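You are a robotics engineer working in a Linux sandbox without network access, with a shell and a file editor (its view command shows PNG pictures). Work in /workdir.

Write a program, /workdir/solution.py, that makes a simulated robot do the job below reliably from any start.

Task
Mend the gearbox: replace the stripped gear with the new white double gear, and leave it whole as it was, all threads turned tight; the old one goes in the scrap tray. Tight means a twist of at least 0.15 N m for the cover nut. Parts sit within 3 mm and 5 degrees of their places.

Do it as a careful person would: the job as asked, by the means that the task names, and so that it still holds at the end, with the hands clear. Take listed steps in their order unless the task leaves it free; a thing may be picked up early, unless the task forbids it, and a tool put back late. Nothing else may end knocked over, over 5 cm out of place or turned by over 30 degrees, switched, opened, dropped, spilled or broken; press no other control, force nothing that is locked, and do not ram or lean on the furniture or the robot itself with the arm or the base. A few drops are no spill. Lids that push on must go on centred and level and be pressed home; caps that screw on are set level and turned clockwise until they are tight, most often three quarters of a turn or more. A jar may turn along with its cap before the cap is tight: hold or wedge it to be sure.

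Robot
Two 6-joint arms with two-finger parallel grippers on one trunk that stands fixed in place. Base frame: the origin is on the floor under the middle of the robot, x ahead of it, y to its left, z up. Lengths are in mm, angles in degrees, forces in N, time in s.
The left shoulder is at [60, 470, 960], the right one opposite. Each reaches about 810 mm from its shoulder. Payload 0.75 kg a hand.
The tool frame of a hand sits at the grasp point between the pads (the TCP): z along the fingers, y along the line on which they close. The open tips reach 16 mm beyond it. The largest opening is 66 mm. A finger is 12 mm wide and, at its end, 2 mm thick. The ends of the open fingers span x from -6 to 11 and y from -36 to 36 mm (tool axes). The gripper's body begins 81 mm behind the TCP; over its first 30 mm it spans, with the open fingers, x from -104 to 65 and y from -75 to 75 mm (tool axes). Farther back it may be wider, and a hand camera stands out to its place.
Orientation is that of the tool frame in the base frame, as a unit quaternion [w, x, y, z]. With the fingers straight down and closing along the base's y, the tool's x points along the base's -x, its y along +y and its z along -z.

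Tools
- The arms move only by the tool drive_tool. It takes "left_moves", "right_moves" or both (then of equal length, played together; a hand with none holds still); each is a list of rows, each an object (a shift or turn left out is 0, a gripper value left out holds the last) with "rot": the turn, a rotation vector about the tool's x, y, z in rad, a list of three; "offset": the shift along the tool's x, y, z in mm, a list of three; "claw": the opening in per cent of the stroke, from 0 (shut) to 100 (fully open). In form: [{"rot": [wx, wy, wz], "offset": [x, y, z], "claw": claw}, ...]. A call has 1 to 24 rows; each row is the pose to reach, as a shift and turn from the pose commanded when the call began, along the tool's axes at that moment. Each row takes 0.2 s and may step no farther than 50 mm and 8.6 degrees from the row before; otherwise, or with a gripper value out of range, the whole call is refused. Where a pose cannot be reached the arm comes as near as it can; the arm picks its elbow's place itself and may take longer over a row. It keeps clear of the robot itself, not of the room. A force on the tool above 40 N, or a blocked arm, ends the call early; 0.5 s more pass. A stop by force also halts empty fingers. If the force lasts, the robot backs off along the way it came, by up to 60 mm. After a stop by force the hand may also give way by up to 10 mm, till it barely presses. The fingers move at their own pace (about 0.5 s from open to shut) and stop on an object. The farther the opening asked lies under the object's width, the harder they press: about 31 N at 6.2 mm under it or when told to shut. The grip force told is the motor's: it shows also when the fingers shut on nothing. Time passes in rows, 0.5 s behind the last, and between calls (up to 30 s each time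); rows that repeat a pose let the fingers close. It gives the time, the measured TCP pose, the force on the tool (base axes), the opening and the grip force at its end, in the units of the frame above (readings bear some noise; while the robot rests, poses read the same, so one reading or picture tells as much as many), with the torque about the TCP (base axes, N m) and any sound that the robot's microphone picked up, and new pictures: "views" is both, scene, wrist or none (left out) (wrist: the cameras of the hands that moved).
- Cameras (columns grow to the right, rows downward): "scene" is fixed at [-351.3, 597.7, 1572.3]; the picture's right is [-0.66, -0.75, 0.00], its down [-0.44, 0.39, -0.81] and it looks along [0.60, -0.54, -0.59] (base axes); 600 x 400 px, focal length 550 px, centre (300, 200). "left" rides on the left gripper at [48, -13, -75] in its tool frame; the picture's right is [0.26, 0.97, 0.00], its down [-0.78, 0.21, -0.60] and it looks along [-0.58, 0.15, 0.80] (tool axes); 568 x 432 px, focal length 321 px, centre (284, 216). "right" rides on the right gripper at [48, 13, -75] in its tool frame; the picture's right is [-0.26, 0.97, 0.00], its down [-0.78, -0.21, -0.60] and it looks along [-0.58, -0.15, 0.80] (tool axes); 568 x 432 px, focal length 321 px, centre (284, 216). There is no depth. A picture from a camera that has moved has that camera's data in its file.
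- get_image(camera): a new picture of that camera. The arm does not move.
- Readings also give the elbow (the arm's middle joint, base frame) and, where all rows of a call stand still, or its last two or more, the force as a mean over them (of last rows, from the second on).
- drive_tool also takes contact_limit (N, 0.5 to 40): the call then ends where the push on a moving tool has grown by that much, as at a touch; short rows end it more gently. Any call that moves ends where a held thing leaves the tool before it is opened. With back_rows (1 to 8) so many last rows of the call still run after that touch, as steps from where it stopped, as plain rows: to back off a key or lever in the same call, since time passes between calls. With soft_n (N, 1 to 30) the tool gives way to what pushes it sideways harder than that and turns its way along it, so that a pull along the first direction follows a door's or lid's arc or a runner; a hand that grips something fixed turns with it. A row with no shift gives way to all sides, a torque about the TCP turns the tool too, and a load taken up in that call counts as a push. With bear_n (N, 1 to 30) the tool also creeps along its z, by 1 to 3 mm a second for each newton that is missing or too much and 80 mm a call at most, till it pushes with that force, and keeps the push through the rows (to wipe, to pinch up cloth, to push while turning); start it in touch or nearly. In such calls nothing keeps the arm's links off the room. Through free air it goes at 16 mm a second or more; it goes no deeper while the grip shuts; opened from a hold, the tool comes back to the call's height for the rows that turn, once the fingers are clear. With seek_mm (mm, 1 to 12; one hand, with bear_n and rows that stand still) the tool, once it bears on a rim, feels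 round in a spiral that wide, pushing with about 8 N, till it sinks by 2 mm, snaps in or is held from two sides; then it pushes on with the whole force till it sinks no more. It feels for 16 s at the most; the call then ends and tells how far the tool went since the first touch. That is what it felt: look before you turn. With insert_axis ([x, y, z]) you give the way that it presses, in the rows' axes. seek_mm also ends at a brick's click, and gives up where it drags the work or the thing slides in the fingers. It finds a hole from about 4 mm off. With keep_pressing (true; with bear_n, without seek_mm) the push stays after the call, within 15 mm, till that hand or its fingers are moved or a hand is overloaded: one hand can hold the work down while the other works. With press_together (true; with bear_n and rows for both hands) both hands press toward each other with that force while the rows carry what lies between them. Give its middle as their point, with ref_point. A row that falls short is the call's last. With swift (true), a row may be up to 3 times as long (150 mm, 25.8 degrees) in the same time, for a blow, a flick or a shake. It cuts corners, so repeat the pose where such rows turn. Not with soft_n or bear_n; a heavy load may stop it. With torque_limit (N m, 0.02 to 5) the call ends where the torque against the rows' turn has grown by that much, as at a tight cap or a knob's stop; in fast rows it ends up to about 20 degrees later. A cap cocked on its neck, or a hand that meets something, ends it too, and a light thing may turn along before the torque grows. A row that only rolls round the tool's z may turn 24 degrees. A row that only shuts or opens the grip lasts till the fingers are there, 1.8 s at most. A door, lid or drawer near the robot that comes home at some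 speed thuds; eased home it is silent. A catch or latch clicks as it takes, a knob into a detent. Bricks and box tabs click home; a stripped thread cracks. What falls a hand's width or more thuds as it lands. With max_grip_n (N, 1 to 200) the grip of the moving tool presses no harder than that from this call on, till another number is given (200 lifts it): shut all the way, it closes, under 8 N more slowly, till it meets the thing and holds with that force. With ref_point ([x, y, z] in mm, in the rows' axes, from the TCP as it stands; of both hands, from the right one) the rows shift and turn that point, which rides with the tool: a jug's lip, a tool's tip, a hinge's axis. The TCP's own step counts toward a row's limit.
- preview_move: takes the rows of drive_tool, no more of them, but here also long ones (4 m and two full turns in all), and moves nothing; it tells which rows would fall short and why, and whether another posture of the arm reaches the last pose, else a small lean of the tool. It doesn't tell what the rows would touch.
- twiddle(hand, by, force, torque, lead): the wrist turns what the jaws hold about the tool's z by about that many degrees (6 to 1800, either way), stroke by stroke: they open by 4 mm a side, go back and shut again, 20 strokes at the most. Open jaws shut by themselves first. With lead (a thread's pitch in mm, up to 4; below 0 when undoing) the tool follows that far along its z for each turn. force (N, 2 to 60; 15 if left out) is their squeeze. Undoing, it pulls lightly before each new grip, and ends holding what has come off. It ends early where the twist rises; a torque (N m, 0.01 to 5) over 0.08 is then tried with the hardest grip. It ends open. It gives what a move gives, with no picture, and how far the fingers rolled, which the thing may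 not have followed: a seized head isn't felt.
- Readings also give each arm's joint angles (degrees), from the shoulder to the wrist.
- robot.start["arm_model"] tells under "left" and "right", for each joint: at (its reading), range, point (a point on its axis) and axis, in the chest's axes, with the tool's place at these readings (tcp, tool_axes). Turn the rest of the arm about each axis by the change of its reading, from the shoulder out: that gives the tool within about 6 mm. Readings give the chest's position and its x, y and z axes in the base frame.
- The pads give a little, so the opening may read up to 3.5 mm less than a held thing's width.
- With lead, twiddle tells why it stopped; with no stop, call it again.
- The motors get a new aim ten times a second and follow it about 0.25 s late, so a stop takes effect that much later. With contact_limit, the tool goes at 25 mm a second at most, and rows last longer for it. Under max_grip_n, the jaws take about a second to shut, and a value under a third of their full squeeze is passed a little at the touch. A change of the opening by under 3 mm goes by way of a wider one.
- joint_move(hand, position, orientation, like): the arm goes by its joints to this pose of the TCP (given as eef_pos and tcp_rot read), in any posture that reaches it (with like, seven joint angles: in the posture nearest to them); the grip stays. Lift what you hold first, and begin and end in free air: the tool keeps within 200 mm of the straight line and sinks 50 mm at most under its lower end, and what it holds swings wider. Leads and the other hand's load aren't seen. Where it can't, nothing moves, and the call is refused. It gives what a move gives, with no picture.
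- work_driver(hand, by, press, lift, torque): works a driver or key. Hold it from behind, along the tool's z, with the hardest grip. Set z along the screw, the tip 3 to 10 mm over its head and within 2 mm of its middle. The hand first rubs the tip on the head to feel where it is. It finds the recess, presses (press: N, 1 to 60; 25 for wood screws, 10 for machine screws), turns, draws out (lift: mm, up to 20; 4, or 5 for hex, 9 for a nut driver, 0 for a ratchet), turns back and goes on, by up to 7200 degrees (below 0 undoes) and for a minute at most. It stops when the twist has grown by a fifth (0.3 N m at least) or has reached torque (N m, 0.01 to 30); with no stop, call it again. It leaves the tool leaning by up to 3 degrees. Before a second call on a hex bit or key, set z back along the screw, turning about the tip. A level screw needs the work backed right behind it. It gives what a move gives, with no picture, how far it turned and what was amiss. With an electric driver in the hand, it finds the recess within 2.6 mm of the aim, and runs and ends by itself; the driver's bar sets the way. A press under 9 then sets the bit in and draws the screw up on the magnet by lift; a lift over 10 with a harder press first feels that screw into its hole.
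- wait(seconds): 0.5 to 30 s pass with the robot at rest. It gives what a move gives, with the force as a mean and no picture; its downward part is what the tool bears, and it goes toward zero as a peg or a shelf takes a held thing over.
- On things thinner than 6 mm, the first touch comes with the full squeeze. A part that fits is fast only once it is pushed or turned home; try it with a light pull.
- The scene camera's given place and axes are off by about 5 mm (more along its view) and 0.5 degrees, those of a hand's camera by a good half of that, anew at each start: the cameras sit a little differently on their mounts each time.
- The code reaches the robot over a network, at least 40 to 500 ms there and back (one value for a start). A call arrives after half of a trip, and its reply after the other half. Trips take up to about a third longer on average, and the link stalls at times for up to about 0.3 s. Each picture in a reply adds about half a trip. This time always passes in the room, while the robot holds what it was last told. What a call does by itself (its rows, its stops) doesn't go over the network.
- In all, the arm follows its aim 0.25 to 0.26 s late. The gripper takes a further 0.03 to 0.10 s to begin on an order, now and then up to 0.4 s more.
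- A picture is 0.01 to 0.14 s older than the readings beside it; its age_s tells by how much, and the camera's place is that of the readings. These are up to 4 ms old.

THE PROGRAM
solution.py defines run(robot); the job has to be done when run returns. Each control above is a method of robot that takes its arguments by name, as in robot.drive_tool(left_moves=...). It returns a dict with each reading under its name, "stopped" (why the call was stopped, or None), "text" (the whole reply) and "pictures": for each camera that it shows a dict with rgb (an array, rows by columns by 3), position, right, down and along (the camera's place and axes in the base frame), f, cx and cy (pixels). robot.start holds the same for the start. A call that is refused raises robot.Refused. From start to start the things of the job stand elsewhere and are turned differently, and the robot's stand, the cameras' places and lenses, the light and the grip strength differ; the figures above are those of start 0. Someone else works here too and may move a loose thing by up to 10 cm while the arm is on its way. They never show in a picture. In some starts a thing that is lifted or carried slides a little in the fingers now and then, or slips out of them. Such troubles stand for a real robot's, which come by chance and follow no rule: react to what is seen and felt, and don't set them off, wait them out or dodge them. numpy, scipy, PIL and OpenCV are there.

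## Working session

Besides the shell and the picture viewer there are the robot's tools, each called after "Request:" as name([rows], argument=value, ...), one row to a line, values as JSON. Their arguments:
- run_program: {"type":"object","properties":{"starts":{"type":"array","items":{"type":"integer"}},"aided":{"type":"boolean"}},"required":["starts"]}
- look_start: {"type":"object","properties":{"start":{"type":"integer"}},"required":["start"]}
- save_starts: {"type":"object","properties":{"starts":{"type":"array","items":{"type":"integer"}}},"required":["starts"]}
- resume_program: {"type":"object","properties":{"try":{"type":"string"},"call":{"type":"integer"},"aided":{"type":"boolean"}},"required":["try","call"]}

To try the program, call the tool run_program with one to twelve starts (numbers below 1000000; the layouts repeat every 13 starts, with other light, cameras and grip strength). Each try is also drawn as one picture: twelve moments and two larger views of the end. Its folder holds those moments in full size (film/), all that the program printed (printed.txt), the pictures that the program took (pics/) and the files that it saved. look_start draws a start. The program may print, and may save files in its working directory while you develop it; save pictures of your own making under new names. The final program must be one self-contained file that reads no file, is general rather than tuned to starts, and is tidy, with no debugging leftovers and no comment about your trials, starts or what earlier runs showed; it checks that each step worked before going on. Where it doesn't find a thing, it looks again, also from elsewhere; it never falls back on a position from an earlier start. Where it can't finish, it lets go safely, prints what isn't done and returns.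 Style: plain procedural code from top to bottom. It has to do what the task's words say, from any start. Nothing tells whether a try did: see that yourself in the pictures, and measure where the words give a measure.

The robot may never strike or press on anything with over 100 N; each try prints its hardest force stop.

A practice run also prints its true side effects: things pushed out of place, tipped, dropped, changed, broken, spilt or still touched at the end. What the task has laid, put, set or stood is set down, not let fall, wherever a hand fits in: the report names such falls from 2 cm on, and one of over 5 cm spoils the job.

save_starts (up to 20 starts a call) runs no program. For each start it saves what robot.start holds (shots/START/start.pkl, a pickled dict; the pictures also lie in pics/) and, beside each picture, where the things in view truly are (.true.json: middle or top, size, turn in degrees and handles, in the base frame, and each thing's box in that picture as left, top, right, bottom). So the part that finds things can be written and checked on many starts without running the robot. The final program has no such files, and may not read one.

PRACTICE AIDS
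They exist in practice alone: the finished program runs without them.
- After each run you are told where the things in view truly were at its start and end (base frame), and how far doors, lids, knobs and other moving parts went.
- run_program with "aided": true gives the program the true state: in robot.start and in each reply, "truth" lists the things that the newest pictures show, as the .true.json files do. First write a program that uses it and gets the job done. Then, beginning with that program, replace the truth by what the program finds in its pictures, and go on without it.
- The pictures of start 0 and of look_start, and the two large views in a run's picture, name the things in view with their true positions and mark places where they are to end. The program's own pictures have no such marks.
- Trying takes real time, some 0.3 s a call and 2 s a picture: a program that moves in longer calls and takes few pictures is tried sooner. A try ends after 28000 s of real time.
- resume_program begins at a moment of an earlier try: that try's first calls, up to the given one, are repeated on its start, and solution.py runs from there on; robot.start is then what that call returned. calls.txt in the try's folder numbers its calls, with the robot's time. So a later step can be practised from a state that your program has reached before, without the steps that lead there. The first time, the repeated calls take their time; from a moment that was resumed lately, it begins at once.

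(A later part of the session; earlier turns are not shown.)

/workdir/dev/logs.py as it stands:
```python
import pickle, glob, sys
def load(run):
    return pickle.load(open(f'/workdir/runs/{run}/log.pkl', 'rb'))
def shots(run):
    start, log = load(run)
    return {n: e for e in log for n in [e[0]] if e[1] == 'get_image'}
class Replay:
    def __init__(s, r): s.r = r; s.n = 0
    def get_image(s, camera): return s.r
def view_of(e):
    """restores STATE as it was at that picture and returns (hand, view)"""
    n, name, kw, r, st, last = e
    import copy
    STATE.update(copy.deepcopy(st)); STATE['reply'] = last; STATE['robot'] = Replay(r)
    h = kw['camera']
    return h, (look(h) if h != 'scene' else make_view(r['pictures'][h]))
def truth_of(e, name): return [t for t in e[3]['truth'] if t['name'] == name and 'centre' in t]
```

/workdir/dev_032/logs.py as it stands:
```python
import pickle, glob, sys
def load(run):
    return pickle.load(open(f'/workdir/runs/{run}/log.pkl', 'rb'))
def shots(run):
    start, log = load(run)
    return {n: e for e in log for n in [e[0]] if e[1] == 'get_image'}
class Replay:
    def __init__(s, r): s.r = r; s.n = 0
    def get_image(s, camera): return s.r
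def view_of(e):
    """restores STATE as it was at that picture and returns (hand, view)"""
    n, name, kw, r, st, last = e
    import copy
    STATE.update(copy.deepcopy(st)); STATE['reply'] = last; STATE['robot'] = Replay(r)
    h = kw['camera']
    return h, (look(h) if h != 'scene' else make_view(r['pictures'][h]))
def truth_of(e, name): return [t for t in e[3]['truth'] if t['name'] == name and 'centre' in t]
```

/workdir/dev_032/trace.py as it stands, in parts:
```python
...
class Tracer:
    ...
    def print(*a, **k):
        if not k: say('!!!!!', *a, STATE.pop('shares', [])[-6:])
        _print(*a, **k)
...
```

```bash
cd /workdir; diff dev_032/motion.py dev/motion.py; diff dev_032/job.py dev/job.py
```

```text
9a10
> CARRY = PLATE + STUD_TOP + 46
90a92,99
> def swing_of(hand, T):
>     return abs(wrap(facing(T) - bearing(hand, T)))
> 
> 
> def within_reach(hand, T, leeway=0):
>     return stretch(hand, T) <= REACH + leeway and swing_of(hand, T) < 150 + leeway
> 
> 
245a255,260
> def from_gearbox(P):
>     """The distance from the line between the studs."""
>     u, v, _ = apply(inv(STATE["where"]["gearbox"]), P[:3, 3])
>     return np.hypot(max(0, abs(u) - STUD_X), v)
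> 
> 
254c269,270
<     """Goes up, across and down to a goal in free air."""
---
>     """Goes up, across and down to a goal in free air. A held part goes no higher than the gearbox demands and is
>     turned at the end farther from it. A stage tells what share of the way and of the wrist's turn is still to go."""
256,263c272,287
<     here = tool(hand)
<     swing = wrap(facing(goal) - bearing(hand, goal)) + roll(hand) + bearing(hand, goal) - bearing(hand, here)
<     z = max(goal[2, 3] + 45, HIGH * (apart(here, goal) > 15 or abs(swing) > 140))
<     way = [raised(hand, here, max(z, here[2, 3])), raised(hand, goal, z)]
<     if abs(swing) > 140:
<         middle = frame((way[0][:3, 3] + way[1][:3, 3]) / 2, (spin(swing / 2) @ way[0])[:3, :3])
<         way.insert(1, raised(hand, middle, z))
<     descend(hand, *way, raised(hand, goal, goal[2, 3]), claw=claw)
---
>     arm, here = STATE[hand], tool(hand)
>     around, swing = bearing(hand, goal) - bearing(hand, here), wrap(facing(goal) - bearing(hand, goal)) + roll(hand)
>     if arm["holds"]:
>         z = max(goal[2, 3], CARRY + here[2, 3] - held_pose(hand)[2, 3])
>         leaving = from_gearbox(here) < from_gearbox(goal)
>         stages = [(1, 1), (0.4, 1), (0.2, 0.5)] if leaving else [(0.8, 0.5), (0.6, 0)]
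>     else:
>         z = max(goal[2, 3] + 45, HIGH * (apart(here, goal) > 15 or abs(swing + around) > 140))
>         stages = [(0.5, 0.5)] if abs(swing + around) > 140 else []
>     way, end, lag = [raised(hand, here, max(z, here[2, 3]))], raised(hand, goal, z), arm["lag"]
>     for ahead, unturned in stages:
>         T = frame((end + ahead * (way[0] - end))[:3, 3], (spin(-ahead * around - unturned * swing) @ end)[:3, :3])
>         way.append(raised(hand, T, T[2, 3]))
>     descend(hand, *way, end, raised(hand, goal, goal[2, 3]), claw=claw)
>     if z < goal[2, 3] + 30:
>         arm["lag"] = lag
39c39
<     """The hand's pose for a part at P: on the hub of a gear, else low on its sides.
---
>     """The hand's pose for a part at P, however that slants: on the hub of a gear, else low on its sides.
44c44,45
<     return tool_pose(apply(P, [x, 0, z]), yaw, tilt, (3, 0, 10.5))
---
>     level = upright(P, P[2, 3])
>     return P @ inv(level) @ tool_pose(apply(level, [x, 0, z]), yaw, tilt, (3, 0, 10.5))
54,56c55,56
<                 swing = max(abs(wrap(facing(T) - bearing(hand, T))) for T in poses)
<                 longest = max(stretch(hand, T) for T in poses)
<                 if longest <= REACH and swing < 150:
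---
>                 if all(within_reach(hand, T) for T in poses):
>                     longest, swing = max(stretch(hand, T) for T in poses), max(swing_of(hand, T) for T in poses)
149c149
< def finger_room(hand, name, T):
---
> def finger_room(name, T):
153c153,170
<     return room_at(room, upright(T @ shift(z=12), 0), grid((0,), (*spans, *-spans))) * (stretch(hand, T) <= REACH)
---
>     return room_at(room, upright(T @ shift(z=12), 0), grid((0,), (*spans, *-spans)))
> 
> 
> def fouling(name, T):
>     """How deep a hand at T, closing on the named part, reaches into the gearbox or the table."""
>     gap = 0.33 * opening(name)
>     tips = [(x, y, 16) for x in (-2, 4, 10) for y in (gap + 3, gap - 3, 24 if name == "cover" else 11)]
>     shanks = [(x, gap + 9 - 0.4 * z, z) for x in (-14, 0, 14) for z in (0, -15, -30, -45)]
>     half = np.array(tips + shanks + [(x, y, -81) for x in range(-100, 66, 15) for y in range(0, 76, 15)], float)
>     u, v, z = apply(inv(STATE["where"]["gearbox"]) @ T, np.vstack([half, half * [1, -1, 1]])).T
>     solids = [(-STUD_X, 9, STUD_TOP), (STUD_X, 9, STUD_TOP), (PINION_X, 15, 14)]
>     solids += [(x, 6, SHAFT_TOP) for x in (MIDDLE_X, BLUE_X)]
>     for x, bottom in (SEATS[part] for part in STATE["fitted"] if part.endswith("gear")):
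>         solids += [(x, 29, bottom + 10), (x, 12, HUB_TOP)]
>     top = np.where((abs(u) < 90) & (abs(v) < 38), 0.0, TABLE - PLATE - 5)
>     for x, radius, level in solids:
>         top = np.where(np.hypot(u - x, v) < radius, np.maximum(top, level), top)
>     return np.clip(top - z, 0, 10).sum()
159a177,180
>     def merit(aside):
>         T = grip(aside)
>         return within_reach(hand, T), min(12, finger_room(name, T)) - fouling(name, T) - 0.04 * abs(aside)
> 
161,162c182,183
<     choices = (0, -20, 20, -40, 40) if name == "cover" else (0, -30, 30, -60, 60, -90, 90)
<     roomiest = max(choices, key=lambda aside: min(12, finger_room(hand, name, grip(aside))))
---
>     choices = range(-50, 51, 10) if name == "cover" else range(-120, 121, 15)
>     roomiest = max(choices, key=merit)
176c197
<         if hand and stretch(hand, placing(hand, target())) < REACH + 8:
---
>         if hand and within_reach(hand, placing(hand, target()), 8):
199c220
<     to_box, offset, places = inv(STATE["where"]["gearbox"]), heading(held_pose(hand)) - facing(here), []
---
>     offset, places = heading(held_pose(hand)) - facing(here), []
202,203c223
<         u, v, _ = apply(to_box, place[:3, 3])
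<         from_box = np.hypot(max(0, abs(u) - STUD_X), v)
---
>         from_box = from_gearbox(place)
548,549c568,569
< def find_on_gearbox(hand, name):
<     """The pose of a part that has slipped down its pin or perches on top of it, or None."""
---
> def back_on_its_pin(hand, name):
>     """Looks whether a part has slipped straight down its pin, and notes how far."""
552,577c572,582
<     guesses = [seat(name, z) for z in np.arange(SEATS[name][1], entry(name) + 1, 4)]
<     fits = [fit_thing(view, name, P, (1, 1.5, 1, 1)) for P in guesses]
<     if best(fits)[1] < 0.7:
<         angles = np.radians(np.arange(-45, 46, 15)) if name.endswith("gear") else (0,)
<         guesses = [guesses[-1] @ frame(R=turn([x, y, 0])) for x, y in grid(angles, angles) if np.hypot(x, y) < 0.9]
<         fits += [fit_thing(view, name, P, (4, 4, 5, 3)) for P in guesses]
<     T, share = best(fits)
<     return T if share > 0.6 and (kind(name) == "nut" or has_its_colour(view, name, T)) else None
< 
< 
< def grasp_askew(name):
<     """Takes hold of a part that perches on the gearbox, with the pads as flat on its sides as the arms allow."""
<     def pose(hand, *grip):
<         return grip_pose(hand, name, STATE["where"][name], *grip)
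< 
<     def misfit(option):
<         T = pose(*option)
<         x, y, _ = (inv(T) @ STATE["where"][name])[:3, 2]
<         swing = abs(wrap(facing(T) - bearing(option[0], T)))
<         return 3 * abs(y) + abs(x) + swing / 400 + 9 * (swing > 150 or stretch(option[0], T) > REACH)
< 
<     ways = [(0, 0), (180, 0)] if name == "cover" else [(0, aside) for aside in range(-150, 151, 10)]
<     choice = min(((hand, tilt, *way) for hand in HANDS for tilt in range(-20, 41, 5) for way in ways), key=misfit)
<     come_down(choice[0], name, lambda: pose(*choice), (2, 2.2), opening(name))
<     take_hold(choice[0], name, STATE["where"].pop(name))
<     return choice[0]
---
>     T, share = best(fit_thing(view, name, seat(name, z), spread) for spread in ((1, 1.5, 1, 1), (4, 4, 5, 3))
>                     for z in np.arange(SEATS[name][1], entry(name) + 1, 4))
>     wrong_colour = name.endswith("gear") and not has_its_colour(view, name, T)
>     if share < 0.6 or wrong_colour or slant(T) > 6 or apart(T, seat(name)) > 4:
>         return False
>     above = T[2, 3] - seat(name, SEATS[name][1])[2, 3]
>     if kind(name) != "nut" and above > 2.5:
>         STATE["slack"][name] = above
>     STATE["fitted"].add(name)
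>     STATE["where"].pop(name, None)
>     return True
581c586
<     """Finds the part that has slipped out of the hand: on the table, back on its pin, or askew on top of that."""
---
>     """Finds the part that has slipped out of the hand. One that lies askew or close by the gearbox is picked up."""
584,597c589,595
<     P = find_on_gearbox(hand, name) if apart(last, seat(name)) < 30 else None
<     STATE["where"][name] = last if P is None else P
<     if P is None:
<         search(hand, name)
<     elif slant(P) < 6 and apart(P, seat(name)) < 4:
<         above = STATE["where"].pop(name)[2, 3] - seat(name, SEATS[name][1])[2, 3]
<         STATE["fitted"].add(name)
<         if kind(name) != "nut" and above > 2.5:
<             STATE["slack"][name] = above
<     else:
<         taker = grasp_askew(name)
<         STATE[hand]["lost"] = None
<         lift(taker, 35)
<         look(taker)
---
>     if apart(last, seat(name)) > 30 or not back_on_its_pin(hand, name):
>         STATE["where"][name] = last
>         search(hand, name, fallen=kind(name) != "nut")
>         P = STATE["where"][name]
>         grip = choose_grip(name, P)
>         if grip and (lies_askew(name, P) or from_gearbox(P) < 75):
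>             pick_up(name, *grip)
```

```bash
cd /workdir; cat dev/tr.sh dev/crp.py; sed -n 170,226p runs/033_start144/trace.txt | cut -c1-230
```

```text
#!/bin/sh
# tr.sh run from to : compact trace
sed -n "$2,$3p" /workdir/runs/$1/trace.txt | sed -e 's/  */ /g' -e 's/\[ /[/g' -e 's/ \]/]/g' -e "s/ (the readings are from after the stop)//" -e "s/the commanded pose is now the measured one//" -e "s/'//g" | sed -e "s/,* *\[*stops so far[^]]*\]//" | cut -c1-${4:-230}
import sys; sys.path.insert(0,'/workdir/dev')
from logs import shots
from PIL import Image, ImageDraw
# crp.py cols scale run:n:x0,y0,x1,y1 ...  -> /tmp/a.png
cols, sc = int(sys.argv[1]), float(sys.argv[2]); ims=[]; C={}
for a in sys.argv[3:]:
    p=a.split(':'); run=p[0]; S=C.setdefault(run,None) or shots(run); C[run]=S
    for n in p[1].split(','):
        e=S[int(n)]; im=Image.fromarray(e[3]['pictures'][e[2]['camera']]['rgb'])
        b=list(map(int,p[2].split(','))) if len(p)>2 else [0,0,im.width,im.height]
        im=im.crop(b); im=im.point(lambda v:255*(v/255)**.8).resize((int(im.width*sc),int(im.height*sc)),Image.BICUBIC)
        ImageDraw.Draw(im).text((3,3),run[4:]+' '+n,fill=(255,255,0)); ims.append(im)
w=max(i.width for i in ims);h=max(i.height for i in ims)
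M=Image.new('RGB',(w*cols,h*((len(ims)+cols-1)//cols)))
for k,i in enumerate(ims): M.paste(i,(k%cols*w,k//cols*h))
M.save('/tmp/a.png')
151 t=240 l send<set_claw [328.1  18.9 819.7] off [-0.3  0.6 -8.9] F [3.8, -5.9, -0.1] 0.0 w 43.0 21.2 roll 14.3  
152 t=242 l send<lift [328.3  18.6 848. ] off [ -1.8   3.1 -23. ] F [-0.7, 0.6, -4.3] 0.03 w 43.0 20.6 roll 14.2  
    #153 gearbox [326.2  23.  766.1] -70.8 ['ge 0.76', 'ge 0.76'] T(336 27 769 y-70 t0) grip [ 3.7  0.1 17.8] rel [ 1.   0.7 27.6] tilt [-0.1 -0.5] yaw 0.0 H(337 27 834 y-70 t0)
----- inject cover row 2 of 11 zone 3 rel [-0.7 25.2 98. ]
154 t=244 l send<travel [395.1  47.5 879.1] off [ 0.3 -1.7  0.8] F [-7.6, 9.4, -1.5] 0.0 w 66.0 0.0 roll 16.6  
      truth frame 336 27 769 y-70 t0; inion 321 69 772 y-71 t0;  gear 353 -154 737 y-25 t0;  gear 347 -3 789 y-72 t0; cover 393 63 724 y-69 t0; r nut 301 222 727 y-93 t0; r nut 429 -168 727 y-97 t0;  gear 335 33 783 y-70 t0;  tray
!!!!! Once more: the cover was let go []
----- recover cover [393.6  51.2 720. ]
157 t=248 l send<lift [397.   47.9 909.5] off [  0.3   1.  -23.2] F [-0.3, 0.1, -4.7] -0.02 w 66.0 0.2 roll 16.7  
158 t=250 l send<travel [368.   81.9 922.7] off [ 2.  -4.1 -3.8] F [2.7, -4.8, 1.4] 0.02 w 66.0 0.2 roll 2.7  
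    #159 cover [381.9  58.2 720.9] -70.1 ['co 0.88', 'co 0.90'] T(393 63 724 y-69 t0) 
160 t=258 l send<travel [367.3  94.8 809.5] off [-0.  -2.2  8.3] F [1.2, -1.4, 2.0] -0.02 w 66.0 0.1 roll 21.8  
    #161 cover [382.8  58.7 720.3] -69.8 ['co 0.94'] T(393 63 724 y-69 t0) 
162 t=260 l send<lower [372.3  88.7 782.9] off [ 2.2 -6.9 27.3] F [-9.7, 13.5, 27.0] -0.32 w 66.0 0.1 roll 23.3  
    #163 cover [383.1  58.9 719.7] -69.7 ['co 0.94'] T(393 63 724 y-69 t0) 
164 t=261 l send<lower [375.3  85.3 782.9] off [0. 0. 0.] F [-10.4, 13.1, 31.5] -0.4 w 66.0 0.1 roll 24.0 stopped in row 2 (left hand): the force on the tool passed its limit at 46 N (the readings are from after the stop) ['stops 
      fitted ['blue gear', 'stripped gear'] {'left nut': 6.0, 'right nut': 6.0} None
      truth frame 336 27 769 y-70 t0; inion 321 69 772 y-71 t0;  gear 353 -154 737 y-25 t0;  gear 347 -3 789 y-72 t0; cover 393 63 724 y-69 t0; r nut 301 222 727 y-93 t0; r nut 429 -168 727 y-97 t0;  gear 335 33 783 y-70 t0;  tray
!!!!! Once more: the left arm could not go on: stopped in row 2 (left hand): the force on the tool passed its limit at 46 N (the readings are from after the stop); the commanded pose is now the measured one []
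----- recover cover [393.6  51.2 720. ]
165 t=263 l send<lift [373.7  86.7 813.2] off [ -5.2   5.6 -16.4] F [-0.9, 0.2, -4.1] 0.02 w 66.0 0.1 roll 23.8  ['stops so far: 1, the hardest at 46 N']
166 t=265 l send<travel [367.6  86.1 930.4] off [ 0.1 -0.1  8.7] F [1.6, -1.4, 2.4] 0.0 w 66.0 0.0 roll 2.4  ['stops so far: 1, the hardest at 46 N']
    #167 cover [381.9  58.  721.5] -70.1 ['co 0.90', 'co 0.90'] T(393 63 724 y-69 t0) 
168 t=274 l send<travel [368.7  91.  799.4] off [-0.5 -1.9 10.1] F [1.1, -1.9, 2.4] -0.01 w 66.0 0.1 roll 21.9  ['stops so far: 1, the hardest at 46 N']
    #169 cover [382.6  58.7 720.2] -69.8 ['co 0.93'] T(393 63 724 y-69 t0) 
170 t=275 l send<lower [370.9  89.2 782.7] off [ 0.6 -6.1 29. ] F [-3.5, 5.0, 32.8] -0.38 w 66.0 0.2 roll 23.4  ['stops so far: 1, the hardest at 46 N']
    #171 cover [383.2  59.  719.8] -69.7 ['co 0.94'] T(393 63 724 y-69 t0) 
172 t=276 l send<lower [372.   86.9 783.1] off [0. 0. 0.] F [-4.6, 5.5, 15.7] -0.24 w 66.0 0.6 roll 24.0 stopped in row 2 (left hand): the force on the tool passed its limit at 65 N (the readings are from after the stop) ['stops s
      fitted ['blue gear', 'stripped gear'] {'left nut': 6.0, 'right nut': 6.0} None
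      truth frame 336 27 769 y-70 t0; inion 321 69 772 y-71 t0;  gear 353 -154 737 y-25 t0;  gear 347 -3 789 y-72 t0; cover 393 63 724 y-69 t0; r nut 301 222 727 y-93 t0; r nut 429 -168 727 y-97 t0;  gear 335 33 783 y-70 t0;  tray
!!!!! Once more: the left arm could not go on: stopped in row 2 (left hand): the force on the tool passed its limit at 65 N (the readings are from after the stop); the commanded pose is now the measured one []
----- recover cover [393.6  51.2 720. ]
173 t=278 l send<lift [370.2  89.1 810.6] off [ -5.    6.  -17.2] F [-0.5, 1.3, -4.2] 0.01 w 66.0 0.1 roll 24.1  ['stops so far: 2, the hardest at 65 N']
174 t=281 l send<travel [370.4  86.7 930. ] off [ 2.5  0.8 10. ] F [1.0, -0.9, 3.1] -0.02 w 66.0 0.0 roll 3.1  ['stops so far: 2, the hardest at 65 N']
    #175 cover [381.9  58.3 721.9] -70.1 ['co 0.91', 'co 0.92'] T(393 63 724 y-69 t0) 
176 t=289 l send<travel [371.5  80.7 797.6] off [ 1.3 -2.2  9.2] F [1.6, -1.8, 2.4] -0.02 w 66.0 0.1 roll 21.1  ['stops so far: 2, the hardest at 65 N']
    #177 cover [382.5  58.7 720.3] -69.8 ['co 0.96'] T(393 63 724 y-69 t0) 
178 t=290 l send<lower [373.2  78.8 782.7] off [ 1.3 -7.4 28.1] F [-5.1, 6.8, 31.5] -0.38 w 66.0 0.1 roll 23.0  ['stops so far: 2, the hardest at 65 N']
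    #179 cover [383.2  58.6 719.8] -69.8 ['co 0.95'] T(393 63 724 y-69 t0) 
180 t=291 l send<lower [375.9  76.1 783.1] off [0. 0. 0.] F [2.0, -2.1, 3.5] 0.03 w 66.0 0.0 roll 23.4 stopped in row 2 (left hand): the force on the tool passed its limit at 58 N (the readings are from after the stop) ['stops so 
      fitted ['blue gear', 'stripped gear'] {'left nut': 6.0, 'right nut': 6.0} None
      truth frame 336 27 769 y-70 t0; inion 321 69 772 y-71 t0;  gear 353 -154 737 y-25 t0;  gear 347 -3 789 y-72 t0; cover 393 63 724 y-69 t0; r nut 301 222 727 y-93 t0; r nut 429 -168 727 y-97 t0;  gear 335 33 783 y-70 t0;  tray
!!!!! Once more: the left arm could not go on: stopped in row 2 (left hand): the force on the tool passed its limit at 58 N (the readings are from after the stop); the commanded pose is now the measured one []
----- recover cover [393.6  51.2 720. ]
181 t=293 l send<lift [374.9  77.9 811.3] off [ -4.4   5.9 -17.9] F [-0.2, -0.1, -3.8] -0.03 w 66.0 0.0 roll 23.2  ['stops so far: 3, the hardest at 65 N']
182 t=295 l send<travel [365.5  87.  923.9] off [-0.7  0.8  3.1] F [3.5, -3.6, 2.0] 0.01 w 66.0 0.1 roll 2.9  ['stops so far: 3, the hardest at 65 N']
    #183 cover [382.   58.1 720.9] -70.1 ['co 0.82', 'co 0.89'] T(393 63 724 y-69 t0) 
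184 t=304 l send<travel [369.   89.6 803.3] off [-1.2 -2.4  9. ] F [1.7, -0.7, 2.6] -0.01 w 66.0 0.1 roll 21.6  ['stops so far: 3, the hardest at 65 N']
    #185 cover [382.8  58.9 720.6] -69.7 ['co 0.93'] T(393 63 724 y-69 t0) 
186 t=306 l send<lower [369.4  91.9 782.4] off [-1.8 -4.1 27.2] F [-10.3, 10.2, 24.8] -0.3 w 66.0 0.3 roll 23.1  ['stops so far: 3, the hardest at 65 N']
    #187 cover [383.   58.8 720. ] -69.7 ['co 0.93'] T(393 63 724 y-69 t0) 
188 t=307 l send<lower [371.2  89.6 782.8] off [0. 0. 0.] F [2.1, -2.4, 3.3] 0.0 w 66.0 0.1 roll 23.5 stopped in row 2 (left hand): the force on the tool passed its limit at 40 N (the readings are from after the stop) ['stops so f
      fitted ['blue gear', 'stripped gear'] {'left nut': 6.0, 'right nut': 6.0} None
      truth frame 336 27 769 y-70 t0; inion 321 69 772 y-71 t0;  gear 353 -154 737 y-25 t0;  gear 347 -3 789 y-72 t0; cover 393 63 724 y-69 t0; r nut 301 222 727 y-93 t0; r nut 429 -168 727 y-97 t0;  gear 335 33 783 y-70 t0;  tray
!!!!! Stopped: the left arm could not go on: stopped in row 2 (left hand): the force on the tool passed its limit at 40 N (the readings are from after the stop); the commanded pose is now the measured one []
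      truth frame 336 27 769 y-70 t0; inion 321 68 772 y-71 t0;  gear 353 -154 737 y-25 t0;  gear 347 -3 789 y-72 t0; cover 393 63 724 y-69 t0; r nut 301 222 727 y-93 t0; r nut 429 -168 727 y-97 t0;  gear 335 33 783 y-70 t0;  tray
```

```bash
cd /workdir; ls runs/033_start144 runs/033_start144/pics | head -80
```

```text
runs/033_start144:
calls.txt
film
film.png
log.pkl
pics
printed.txt
solution.py
trace.txt

runs/033_start144/pics:
000_left.json
000_left.png
000_right.json
000_right.png
000_scene.json
000_scene.png
002_right.json
002_right.png
004_right.json
004_right.png
008_left.json
008_left.png
010_left.json
010_left.png
013_scene.json
013_scene.png
016_right.json
016_right.png
018_right.json
018_right.png
022_left.json
022_left.png
025_left.json
025_left.png
027_left.json
027_left.png
030_left.json
030_left.png
033_left.json
033_left.png
035_left.json
035_left.png
047_left.json
047_left.png
053_left.json
053_left.png
059_left.json
059_left.png
064_left.json
064_left.png
069_left.json
069_left.png
074_left.json
074_left.png
086_left.json
086_left.png
088_left.json
088_left.png
094_left.json
094_left.png
098_right.json
098_right.png
100_right.json
100_right.png
104_right.json
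104_right.png
110_right.json
110_right.png
121_right.json
121_right.png
127_right.json
127_right.png
132_right.json
132_right.png
142_right.json
142_right.png
152_right.json
152_right.png
157_right.json
```

```bash
cd /workdir/dev; python crp.py 3 0.9 033_start144:159,161,163 033_start148:$(python - <<'E'
from logs import shots
S=shots('033_start148'); ks=sorted(S); print(','.join(str(k) for k in ks if k>155)[:11])
E
)
```

```text
(no output)
```

View /tmp/a.png

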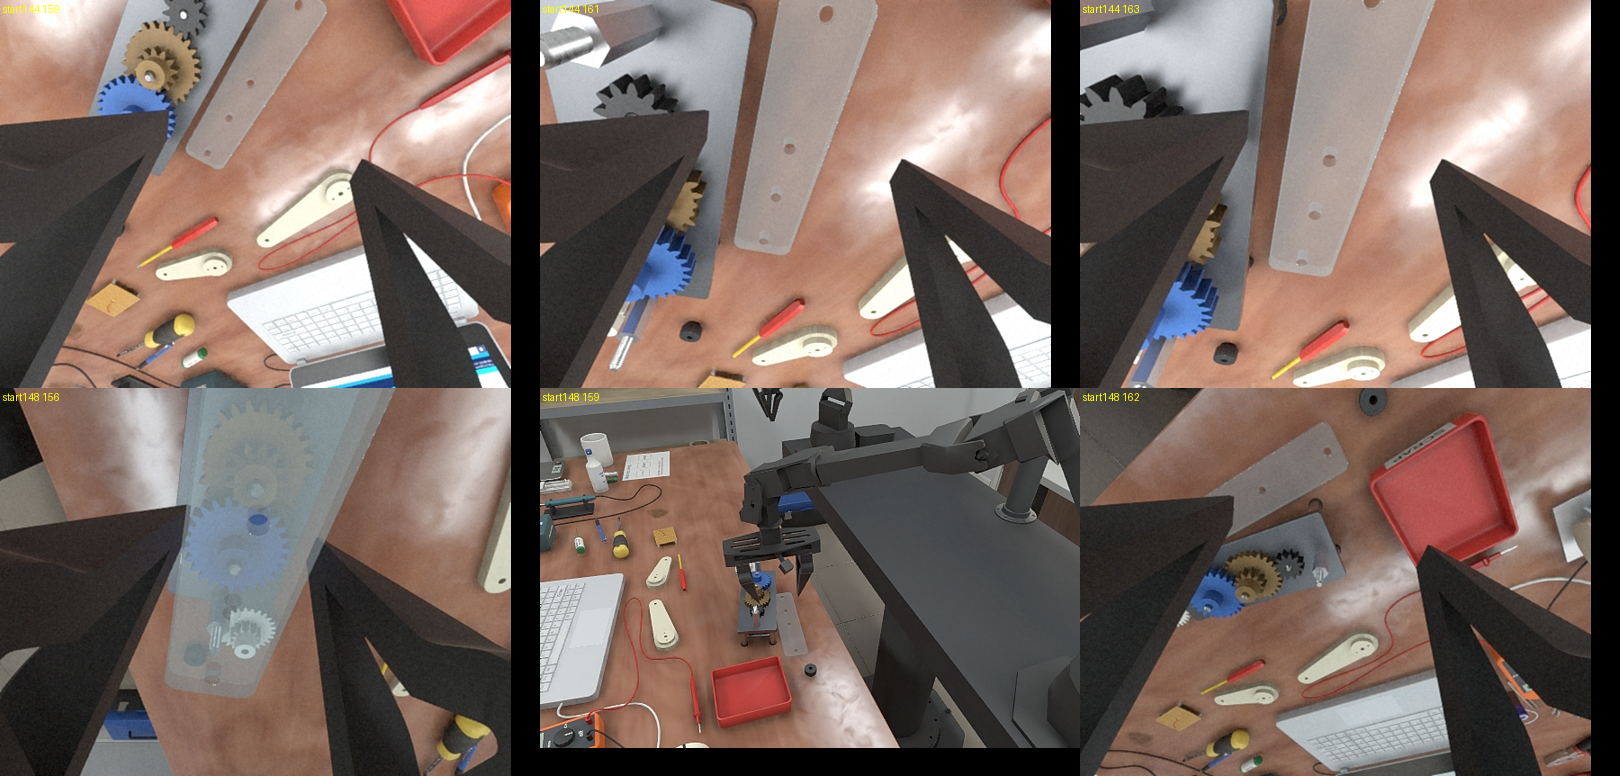

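```bash
cd /workdir; dev/tr.sh 033_start142 211 232 210; echo ...; dev/tr.sh 033_start142 284 375 210
```

```text
----- inject cover row 5 of 24 zone 4 rel [-126. 26.1 99.7]
185 t=324 l send<travel [350. 248.3 868.4] off [-1.4 -0.1 -5.] F [6.6, -3.7, -1.7] 0.0 w 65.7 0.0 roll 23.0 
 truth frame 370 57 769 y-80 t0; inion 362 101 772 y-80 t0; gear 333 -137 737 y-110 t0; gear 375 26 789 y-80 t0; cover 414 166 744 y-60 t167; r nut 412 -144 727 y-91 t0; gear 370 63 783 y-81 t0; tray 380 242 73
!!!!! Once more: the cover was let go []
----- recover cover [348.2 251.4 720.]
188 t=328 l send<lift [348.3 251.8 899.1] off [-3.7 3.8 -7.9] F [-0.1, -0.7, -3.5] -0.02 w 65.7 0.0 roll 22.8 
189 t=331 l send<travel [313.1 277.7 929.9] off [0.9 2.3 9.6] F [0.3, -0.2, 1.9] -0.02 w 65.7 0.0 roll 4.5 
 #190 cover [403.1 167.2 741.] -57.0 [co 0.91, co 0.91] T(414 166 744 y-60 t167) 
191 t=342 l send<travel [440.3 107.4 804.9] off [4. 0.8 10.2] F [0.6, -1.0, 2.5] -0.02 w 65.7 0.0 roll 14.3 
 #192 cover [396.9 165.7 739.9] -57.3 [co 0.81] T(414 166 744 y-60 t167) 
193 t=344 l send<lower [426.9 117.3 762.3] off [3.1 4.2 1.4] F [10.6, -7.9, 5.8] 0.08 w 65.3 0.0 roll 13.1 
 #194 cover [396.7 166.4 740.4] -56.8 [co 0.89] T(414 166 744 y-60 t167) 
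195 t=345 l send<lower [430.2 119. 755.7] off [6.9 3.9 7.1] F [11.8, -6.3, 7.1] 0.09 w 65.0 0.1 roll 12.5 
196 t=346 l send<relax [430.1 119.3 755.6] off [1.8 8.8 -10.3] F [11.7, -8.1, -3.0] 0.15 w 65.2 0.1 roll 12.4 
 #197 cover [396.5 166.3 739.8] -56.7 [co 0.86] T(414 166 744 y-60 t167) 
198 t=348 l send<sink [430.1 119.5 755.8] off [6.6 4.7 6.5] F [5.5, -2.8, 4.4] 0.11 w 65.2 0.0 roll 12.6 
199 t=349 l send<sink [430.2 119.8 755.8] off [8.2 3.5 11.6] F [4.0, 0.2, 6.0] 0.03 w 65.2 0.0 roll 12.6 
200 t=350 l send<sink [430.2 119.8 755.7] off [9.8 2.1 16.6] F [6.1, 0.1, 9.1] 0.13 w 65.0 0.2 roll 12.6 
201 t=351 l send<relax [430.2 120.1 755.6] off [4.8 7. -0.1] F [1.5, 2.2, 0.0] 0.08 w 65.3 0.1 roll 12.5 
202 t=352 l send<sink [430. 120.4 755.8] off [9.6 2.7 16.6] F [5.7, -2.0, 7.2] 0.1 w 65.2 0.0 roll 12.5 
203 t=354 l send<relax [429.9 120.4 755.7] off [4.5 7.3 -0.1] F [0.5, 3.7, 0.2] 0.12 w 65.2 0.0 roll 12.5 
204 t=355 l send<sink [430.2 120.8 755.4] off [9.8 3.1 16.2] F [0.9, 3.7, 8.7] 0.09 w 65.2 0.0 roll 12.6 
...
254 t=414 l send<relax [428.1 119.9 755.3] off [7.3 8.4 -0.1] F [2.8, 2.4, -0.7] 0.06 w 65.0 0.1 roll 12.8 
255 t=416 l send<sink [428.3 120. 755.3] off [12.3 4. 15.8] F [6.1, 0.1, 9.6] 0.08 w 65.0 0.0 roll 12.8 
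256 t=417 l send<relax [428.2 120. 755.1] off [7.5 8.5 -0.2] F [10.0, -3.8, 1.4] 0.05 w 65.0 0.1 roll 12.8 
257 t=418 l send<sink [428.2 120.1 755.2] off [12.3 4.1 15.7] F [7.2, -2.1, 9.5] 0.1 w 64.8 0.1 roll 12.8 
258 t=420 l send<relax [428.2 120. 755.1] off [7.5 8.5 -0.1] F [10.1, -4.2, 1.6] 0.06 w 65.0 0.1 roll 12.8 
259 t=421 l send<sink [428.3 120.1 755.1] off [12.4 4.1 15.6] F [7.7, -1.8, 10.2] 0.07 w 64.8 0.1 roll 12.8 
260 t=422 l send<relax [427.8 120.1 755.8] off [7.1 8.5 0.7] F [0.0, 4.8, -0.9] 0.05 w 65.2 0.1 roll 12.7 
 settled False [-1.6 -0.8 -5.4] -> [-1.4 -0.6 -5.9] slant 0.6 swing -0.9
 fitted [blue gear, stripped gear] {left nut: 6.0, right nut: 6.0} None
 truth frame 369 57 769 y-80 t0; inion 361 100 772 y-80 t0; gear 333 -137 737 y-110 t0; gear 375 26 789 y-80 t0; cover 414 166 744 y-60 t167; r nut 464 191 727 y-88 t0; r nut 412 -144 727 y-91 t0; gear 369 63 7
!!!!! Once more: the left hand does not settle at the cover []
----- recover cover [348.2 251.4 720.]
261 t=424 l send<lift [422.7 115.7 784.2] off [-2. 7.9 -15.5] F [3.2, -3.1, -3.9] -0.05 w 65.7 0.0 roll 12.6 
262 t=427 l send<travel [311.5 274.3 928.2] off [-0.1 1.7 9.8] F [0.0, -1.0, 3.2] 0.0 w 65.7 0.0 roll 4.1 
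 #263 cover [403.1 167.5 740.4] -56.9 [co 0.91, co 0.91] T(414 166 744 y-60 t167) 
264 t=438 l send<travel [437.9 107.2 803.7] off [1.3 0.1 9.8] F [1.3, -0.7, 1.5] 0.0 w 65.7 0.0 roll 13.3 
 #265 cover [396.8 165.7 739.8] -57.2 [co 0.81] T(414 166 744 y-60 t167) 
266 t=440 l send<lower [427.9 116.5 764.7] off [1.6 2.9 3.4] F [3.1, -3.1, 0.6] 0.05 w 65.7 0.0 roll 13.1 
 #267 cover [396.9 166.4 740.2] -56.8 [co 0.89] T(414 166 744 y-60 t167) 
268 t=441 l send<lower [428.8 117.6 756.] off [3.8 1.2 9.5] F [4.3, -2.6, 4.5] 0.03 w 65.3 0.1 roll 13.1 
269 t=442 l send<relax [429.6 118.2 753.9] off [1.2 4.9 -4.1] F [11.3, -8.4, 2.2] 0.1 w 65.3 0.1 roll 13.1 
 #270 cover [396.7 166.3 740.2] -56.8 [co 0.86] T(414 166 744 y-60 t167) 
271 t=444 l send<sink [429.7 118.5 753.9] off [6.3 0.6 12.7] F [0.4, 0.6, 4.5] 0.08 w 65.3 0.0 roll 13.0 
272 t=445 l send<sink [429.7 119.4 752.8] off [7.3 0.6 14.8] F [-1.5, 4.9, 7.2] 0.13 w 65.2 0.0 roll 13.0 
273 t=446 l send<relax [429.7 119.6 752.6] off [3.1 4.6 0.9] F [-0.8, 4.0, 0.2] 0.02 w 65.3 0.0 roll 12.8 
274 t=448 l send<sink [430.2 119.7 752.1] off [7.9 0.8 14.3] F [-1.7, 5.2, 6.0] 0.09 w 65.2 0.1 roll 13.1 
275 t=448 l send<sink [430.2 120.7 751.4] off [8.5 1.3 15.4] F [0.7, 4.0, 7.3] 0.1 w 65.2 0.0 roll 13.1 
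276 t=450 l send<relax [430.2 120.7 751.2] off [4.5 4.9 2.6] F [5.1, -1.9, 3.7] 0.03 w 65.3 0.0 roll 13.1 
277 t=451 l send<nudge [429.7 120.9 751.1] off [7.8 6.6 2.3] F [1.7, 3.3, -0.1] 0.04 w 65.0 0.1 roll 13.0 
278 t=452 l send<nudge [429.2 121. 751.1] off [10.6 8.4 2.1] F [8.7, -0.7, -1.8] 0.0 w 64.8 0.0 roll 13.1 
279 t=453 l send<nudge [427.8 120.4 751.2] off [11.9 9.6 2.1] F [10.6, -1.8, -0.3] 0.09 w 64.6 0.1 roll 13.3 
 settled True [-3.2 1. -4.1] -> [-1.4 -1.2 -1.4] slant 2.0 swing -1.1
280 t=454 l send<sink [427.4 120.3 751.4] off [16.8 4.5 19.2] F [2.6, 5.1, 10.3] 0.16 w 64.4 0.1 roll 13.4 
281 t=455 l send<relax [427.3 120.3 751.3] off [11.6 9.3 2.7] F [15.1, -5.4, 3.2] 0.18 w 64.6 0.1 roll 13.4 
282 t=457 l send<set_claw [418.4 114.4 750.6] off [2.7 3.4 2.] F [2.4, -2.5, 1.7] 0.01 w 43.0 33.1 roll 13.4 
283 t=459 l send<lift [416. 115.2 772.9] off [-3.5 7.8 -18.7] F [3.4, -3.6, -4.6] 0.0 w 43.0 33.3 roll 13.5 
 fitted [blue gear, stripped gear] {left nut: 6.0, right nut: 6.0} [co 0.68]
 truth frame 368 57 769 y-79 t0; inion 360 100 772 y-80 t0; gear 333 -137 737 y-110 t0; gear 374 26 789 y-79 t0; cover 405 162 768 y-62 t166; r nut 464 191 727 y-88 t0; r nut 412 -144 727 y-91 t0; gear 368 63 7
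285 t=466 l send<travel [363.3 465.2 857.] off [-1. -2. -2.2] F [6.3, -0.5, -2.4] -0.05 w 43.0 32.4 roll -58.6 
286 t=467 l send<travel [366.1 477.8 768.9] off [3.2 0.2 6.5] F [1.0, 0.1, 1.5] -0.03 w 43.0 32.9 roll -62.8 
288 t=470 l send<touch_down [362.3 477.6 740.5] off [0. 0. 0.] F [-1.1, -0.1, 2.7] -0.06 w 43.0 32.5 roll -61.4 stopped in row 7 (left hand): the force on the tool changed by as much as was asked; the commanded
289 t=471 l send<relax [361.9 477.4 740.7] off [-0.6 -0.2 -0.1] F [-1.8, 0.6, -2.3] -0.01 w 43.0 32.5 roll -61.6 
290 t=472 l send<set_claw [361.9 477.2 740.8] off [-0.6 -0.4 -0.] F [-0.2, 1.0, 0.2] 0.0 w 66.1 0.1 roll -62.1 
291 t=475 l send<lift [363.4 476.8 777.6] off [-4.9 -1.1 -6.9] F [-0.3, 0.2, -4.3] 0.06 w 66.1 0.0 roll -63.2 
 #292 cover [345.7 427.8 718.7] 69.9 [co 0.65, co 0.87] T(357 436 724 y66 t180) 
 truth frame 368 57 769 y-79 t0; inion 360 100 772 y-80 t0; gear 333 -137 737 y-110 t0; gear 374 26 789 y-79 t0; cover 357 436 724 y66 t180; r nut 412 -144 727 y-91 t0; gear 368 63 783 y-80 t0; tray 380 242 734
===== remove blue gear
293 t=480 l send<travel [368.2 26.8 857.1] off [6.6 1. 2.6] F [0.2, 0.2, 1.9] 0.01 w 32.9 0.0 roll 2.4 
 #294 gearbox [353.1 58.6 764.4] -76.8 [ge 0.87] T(368 57 769 y-79 t0) 
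295 t=482 l send<lower [364.1 26.3 827.6] off [8.7 2.3 2.2] F [0.9, -1.1, 2.4] 0.0 w 32.9 0.1 roll 3.4 
 #296 gearbox [353.3 58.9 764.3] -76.5 [ge 0.86] T(368 57 769 y-79 t0) 
297 t=484 l send<lower [362.3 25.2 806.1] off [8.5 2.1 2.4] F [1.1, -1.5, 2.0] -0.03 w 32.9 0.1 roll 3.3 
298 t=485 l send<relax [361. 24.8 804.2] off [5.3 4.5 -11.7] F [3.2, -3.7, 0.0] -0.03 w 32.9 0.0 roll 3.1 
 #299 gearbox [353.3 59.6 764.3] -76.4 [ge 0.85] T(368 57 769 y-79 t0) 
300 t=486 l send<nudge [362.4 25.9 804.2] off [5.1 4.3 -11.6] F [2.6, -3.9, 0.1] 0.01 w 32.9 0.1 roll 2.9 
 settled True [1.5 1.2 1.7] -> [0.1 0.1 1.7] slant 0.7 swing 0.2
301 t=488 l send<set_claw [362.3 25.9 803.9] off [5. 4.3 -11.9] F [5.1, -7.8, 3.6] -0.02 w 16.7 32.5 roll 2.8 
302 t=490 l send<lift [362.5 25. 842.3] off [3.4 6.1 -28.5] F [0.6, -0.5, -4.0] -0.01 w 16.9 32.5 roll 2.7 
304 t=494 l send<draw_off [364.1 23.4 814.1] off [9.1 -1.4 12.5] F [-2.4, 1.4, 12.7] -0.01 w 16.7 32.8 roll 2.7 
305 t=495 l send<relax [364. 23.3 814.] off [5.5 3.5 -10.] F [4.8, -7.5, 5.3] -0.01 w 16.7 33.4 roll 2.8 
306 t=496 l send<set_claw [364.2 23.6 813.8] off [5.7 3.8 -10.2] F [2.5, -3.8, 0.4] -0.02 w 32.8 0.0 roll 2.8 
307 t=498 l send<lift [363.6 24. 845.3] off [3.1 7. -28.2] F [0.6, -0.7, -3.4] 0.0 w 32.8 0.0 roll 2.8 
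!!!!! Once more: the blue gear has not come free [bl 0.49, bl 0.85, ge 0.87]
308 t=500 l send<travel [361. 25. 859.2] off [7. 1.1 0.7] F [0.7, -1.5, 2.2] -0.01 w 32.8 0.1 roll 2.5 
 #309 gearbox [353.2 59.3 764.] -76.6 [ge 0.70] T(368 57 769 y-79 t0) 
310 t=502 l send<lower [361.2 25.6 828.6] off [5.9 0.9 1.7] F [0.1, -1.4, 1.4] -0.02 w 32.8 0.1 roll 2.9 
 #311 gearbox [353.4 59.5 764.4] -76.4 [ge 0.70] T(368 57 769 y-79 t0) 
312 t=504 l send<lower [363.3 24.6 813.1] off [6.7 -0.4 8.8] F [-0.5, 1.0, 14.0] 0.01 w 32.8 0.0 roll 2.9 
313 t=505 l send<relax [363.3 24.3 812.9] off [3.6 3.5 -10.8] F [1.5, -2.3, 4.4] 0.04 w 32.8 0.1 roll 2.9 
 #314 gearbox [353.6 59.4 764.1] -76.4 [ge 0.67] T(368 57 769 y-79 t0) 
315 t=507 l send<sink [363.6 24.3 813.] off [6.8 -0.4 7.4] F [-5.3, 6.0, 8.9] -0.02 w 32.8 0.0 roll 2.8 
316 t=508 l send<relax [363.5 24.3 813.] off [3.9 3.5 -10.6] F [5.5, -6.5, 4.5] 0.0 w 32.8 0.1 roll 2.9 
317 t=509 l send<sink [363.6 24.3 813.1] off [6.8 -0.4 7.5] F [-5.3, 6.8, 7.2] -0.03 w 32.8 0.1 roll 2.9 
318 t=510 l send<relax [363.5 24.3 813.1] off [3.8 3.5 -10.6] F [0.6, -3.3, 1.5] -0.01 w 32.8 0.0 roll 2.9 
319 t=512 l send<sink [363.6 24.3 813.1] off [6.8 -0.4 7.5] F [-4.5, 6.2, 7.8] -0.01 w 32.8 0.1 roll 2.9 
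320 t=513 l send<relax [363.6 24.5 814.1] off [3.9 3.7 -9.6] F [-1.0, 1.9, -0.2] 0.02 w 32.8 0.1 roll 2.9 
321 t=514 l send<sink [363.8 24.1 812.9] off [6.9 -0.6 7.1] F [-1.6, 3.2, 8.4] 0.04 w 32.8 0.1 roll 2.9 
322 t=516 l send<relax [363.5 23.6 813.8] off [3.9 2.8 -9.7] F [-5.3, 6.1, -1.1] -0.02 w 32.8 0.0 roll 2.9 
323 t=517 l send<sink [364.6 23. 812.8] off [7.7 -1.7 7.1] F [3.0, -5.3, 13.8] -0.01 w 32.8 0.0 roll 2.9 
324 t=518 l send<relax [364.4 22.9 812.7] off [4.8 2.1 -10.7] F [-1.3, 0.3, 3.5] 0.0 w 32.8 0.1 roll 3.0 
325 t=519 l send<sink [364.6 23. 812.7] off [7.8 -1.7 7.2] F [2.8, -4.0, 15.2] -0.02 w 32.6 0.0 roll 2.9 
326 t=520 l send<relax [364.5 23. 812.7] off [4.9 2.1 -10.6] F [1.9, -2.0, 5.8] 0.0 w 32.6 0.1 roll 2.9 
327 t=522 l send<sink [364.5 23. 812.9] off [7.7 -1.7 7.4] F [-3.9, 4.8, 8.6] -0.02 w 32.6 0.1 roll 2.9 
328 t=523 l send<relax [364.4 23. 812.8] off [4.8 2.2 -10.7] F [3.6, -5.4, 2.9] 0.0 w 32.6 0.0 roll 2.9 
329 t=524 l send<sink [364.5 23.1 813.] off [7.7 -1.6 7.5] F [-2.8, 3.5, 7.8] -0.01 w 32.8 0.0 roll 2.9 
330 t=525 l send<relax [364.4 23.1 812.9] off [4.8 2.3 -10.7] F [8.0, -10.6, 4.4] -0.03 w 32.8 0.0 roll 2.9 
331 t=527 l send<sink [364.5 23.1 812.9] off [7.7 -1.6 7.3] F [-3.8, 3.6, 7.2] 0.0 w 32.8 0.0 roll 2.9 
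332 t=528 l send<relax [364.3 23.2 812.9] off [4.7 2.4 -10.6] F [2.4, -4.4, 2.4] -0.02 w 32.8 0.1 roll 2.9 
333 t=529 l send<sink [364.4 23.3 813.] off [7.6 -1.4 7.4] F [-3.9, 4.1, 7.7] 0.01 w 32.8 0.0 roll 2.9 
334 t=530 l send<relax [364.3 23.2 812.9] off [4.7 2.4 -10.7] F [3.7, -4.4, 2.3] -0.04 w 32.8 0.0 roll 2.9 
 settled False [-0.6 1.6 -7.2] -> [-1.6 2.7 -7.2] slant 1.0 swing -0.3
 #335 gearbox [353.4 59.3 764.3] -76.3 [ge 0.67] T(368 57 769 y-79 t0) 
```

```bash
cd /workdir/dev; cat lab.py pics138.py logs.py; python - <<'E'
from lab import *
S=shots('033_start142')
e=S[303]
for t in e[3]['truth']:
    if t['name'] in ('blue gear','gearbox frame'): print(t)
import pickle
start,LOG=pickle.load(open('/workdir/runs/033_start142/log.pkl','rb'))
for x in LOG:
    if x[0] in (302,303,304): print(x[0], x[4]['left'].get('grip')[:3,3], x[4]['left']['grip'][:3,2])
E
python crp.py 2 1.2 033_start142:299,303
```

```text
import sys; sys.path.insert(0,'/workdir/dev')
for f in ('core','models','find','motion','see','job','draw','logs'): exec(open(f'/workdir/dev/{f}.py').read())
np.set_printoptions(precision=1, suppress=True, linewidth=200)
def crop(im, view, P, sc, r=(150,120)):
    c=(project(view,P)*sc).astype(int); im=np.pad(im,((600,600),(600,600),(0,0)))
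    c=np.clip(c,0,1500)+600; return im[c[1]-r[1]:c[1]+r[1],c[0]-r[0]:c[0]+r[0]]
def tilt_of(T): return np.degrees(np.cross([0,0,1],T[:3,2]))[:2]
exec(open('/workdir/dev/lab.py').read())
import json
from PIL import Image, ImageDraw
e=shots('031_start125')[323]; view_of(e)
def pic(path):
    j=json.load(open(path+'.json')); j['rgb']=np.array(Image.open(path+'.png').convert('RGB'))
    v=make_view(j); T=v['pose']@inv(STATE['right']['told mount'])
    for f in (1,-1): hide(v,apply(T,finger_points(66,f)),8)
    return v
def drawn(view,name,fits):
    im=Image.fromarray(view['rgb'].clip(0,255).astype(np.uint8)); d=ImageDraw.Draw(im)
    for T,col in fits:
        for p in project(view,apply(T,part_edges(name,apply(inv(T),view['pose'][:3,3]))[:,:3])): d.ellipse((p[0]-.6,p[1]-.6,p[0]+.6,p[1]+.6),fill=col)
    return im
def sheet(ims,cols=3):
    M=Image.new('RGB',(568*cols,432*((len(ims)+cols-1)//cols)))
    for k,i in enumerate(ims): M.paste(i,(k%cols*568,k//cols*432))
    M.save('/tmp/a.png')
import pickle, glob, sys
def load(run):
    return pickle.load(open(f'/workdir/runs/{run}/log.pkl', 'rb'))
def shots(run):
    start, log = load(run)
    return {n: e for e in log for n in [e[0]] if e[1] == 'get_image'}
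class Replay:
    def __init__(s, r): s.r = r; s.n = 0
    def get_image(s, camera): return s.r
def view_of(e):
    """restores STATE as it was at that picture and returns (hand, view)"""
    n, name, kw, r, st, last = e
    import copy
    STATE.update(copy.deepcopy(st)); STATE['reply'] = last; STATE['robot'] = Replay(r)
    h = kw['camera']
    return h, (look(h) if h != 'scene' else make_view(r['pictures'][h]))
def truth_of(e, name): return [t for t in e[3]['truth'] if t['name'] == name and 'centre' in t]
{'name': 'gearbox frame', 'centre': [368.0, 57.0, 769.0], 'size': [176.0, 72.0, 98.0], 'yaw': -79.0, 'tilt': 0, 'foot_top_z': [720.0, 818.0]}
{'name': 'blue gear', 'centre': [375.0, 25.0, 820.0], 'size': [55.0, 56.0, 24.0], 'yaw': -75.0, 'tilt': 0, 'foot_top_z': [808.0, 832.0]}
302 [ 3.  0. 28.] [-0.  0. -1.]
303 [ 3.  0. 28.] [-0.  0. -1.]
304 [ 2.  -0.2 36. ] [ 0.  0. -1.]
```

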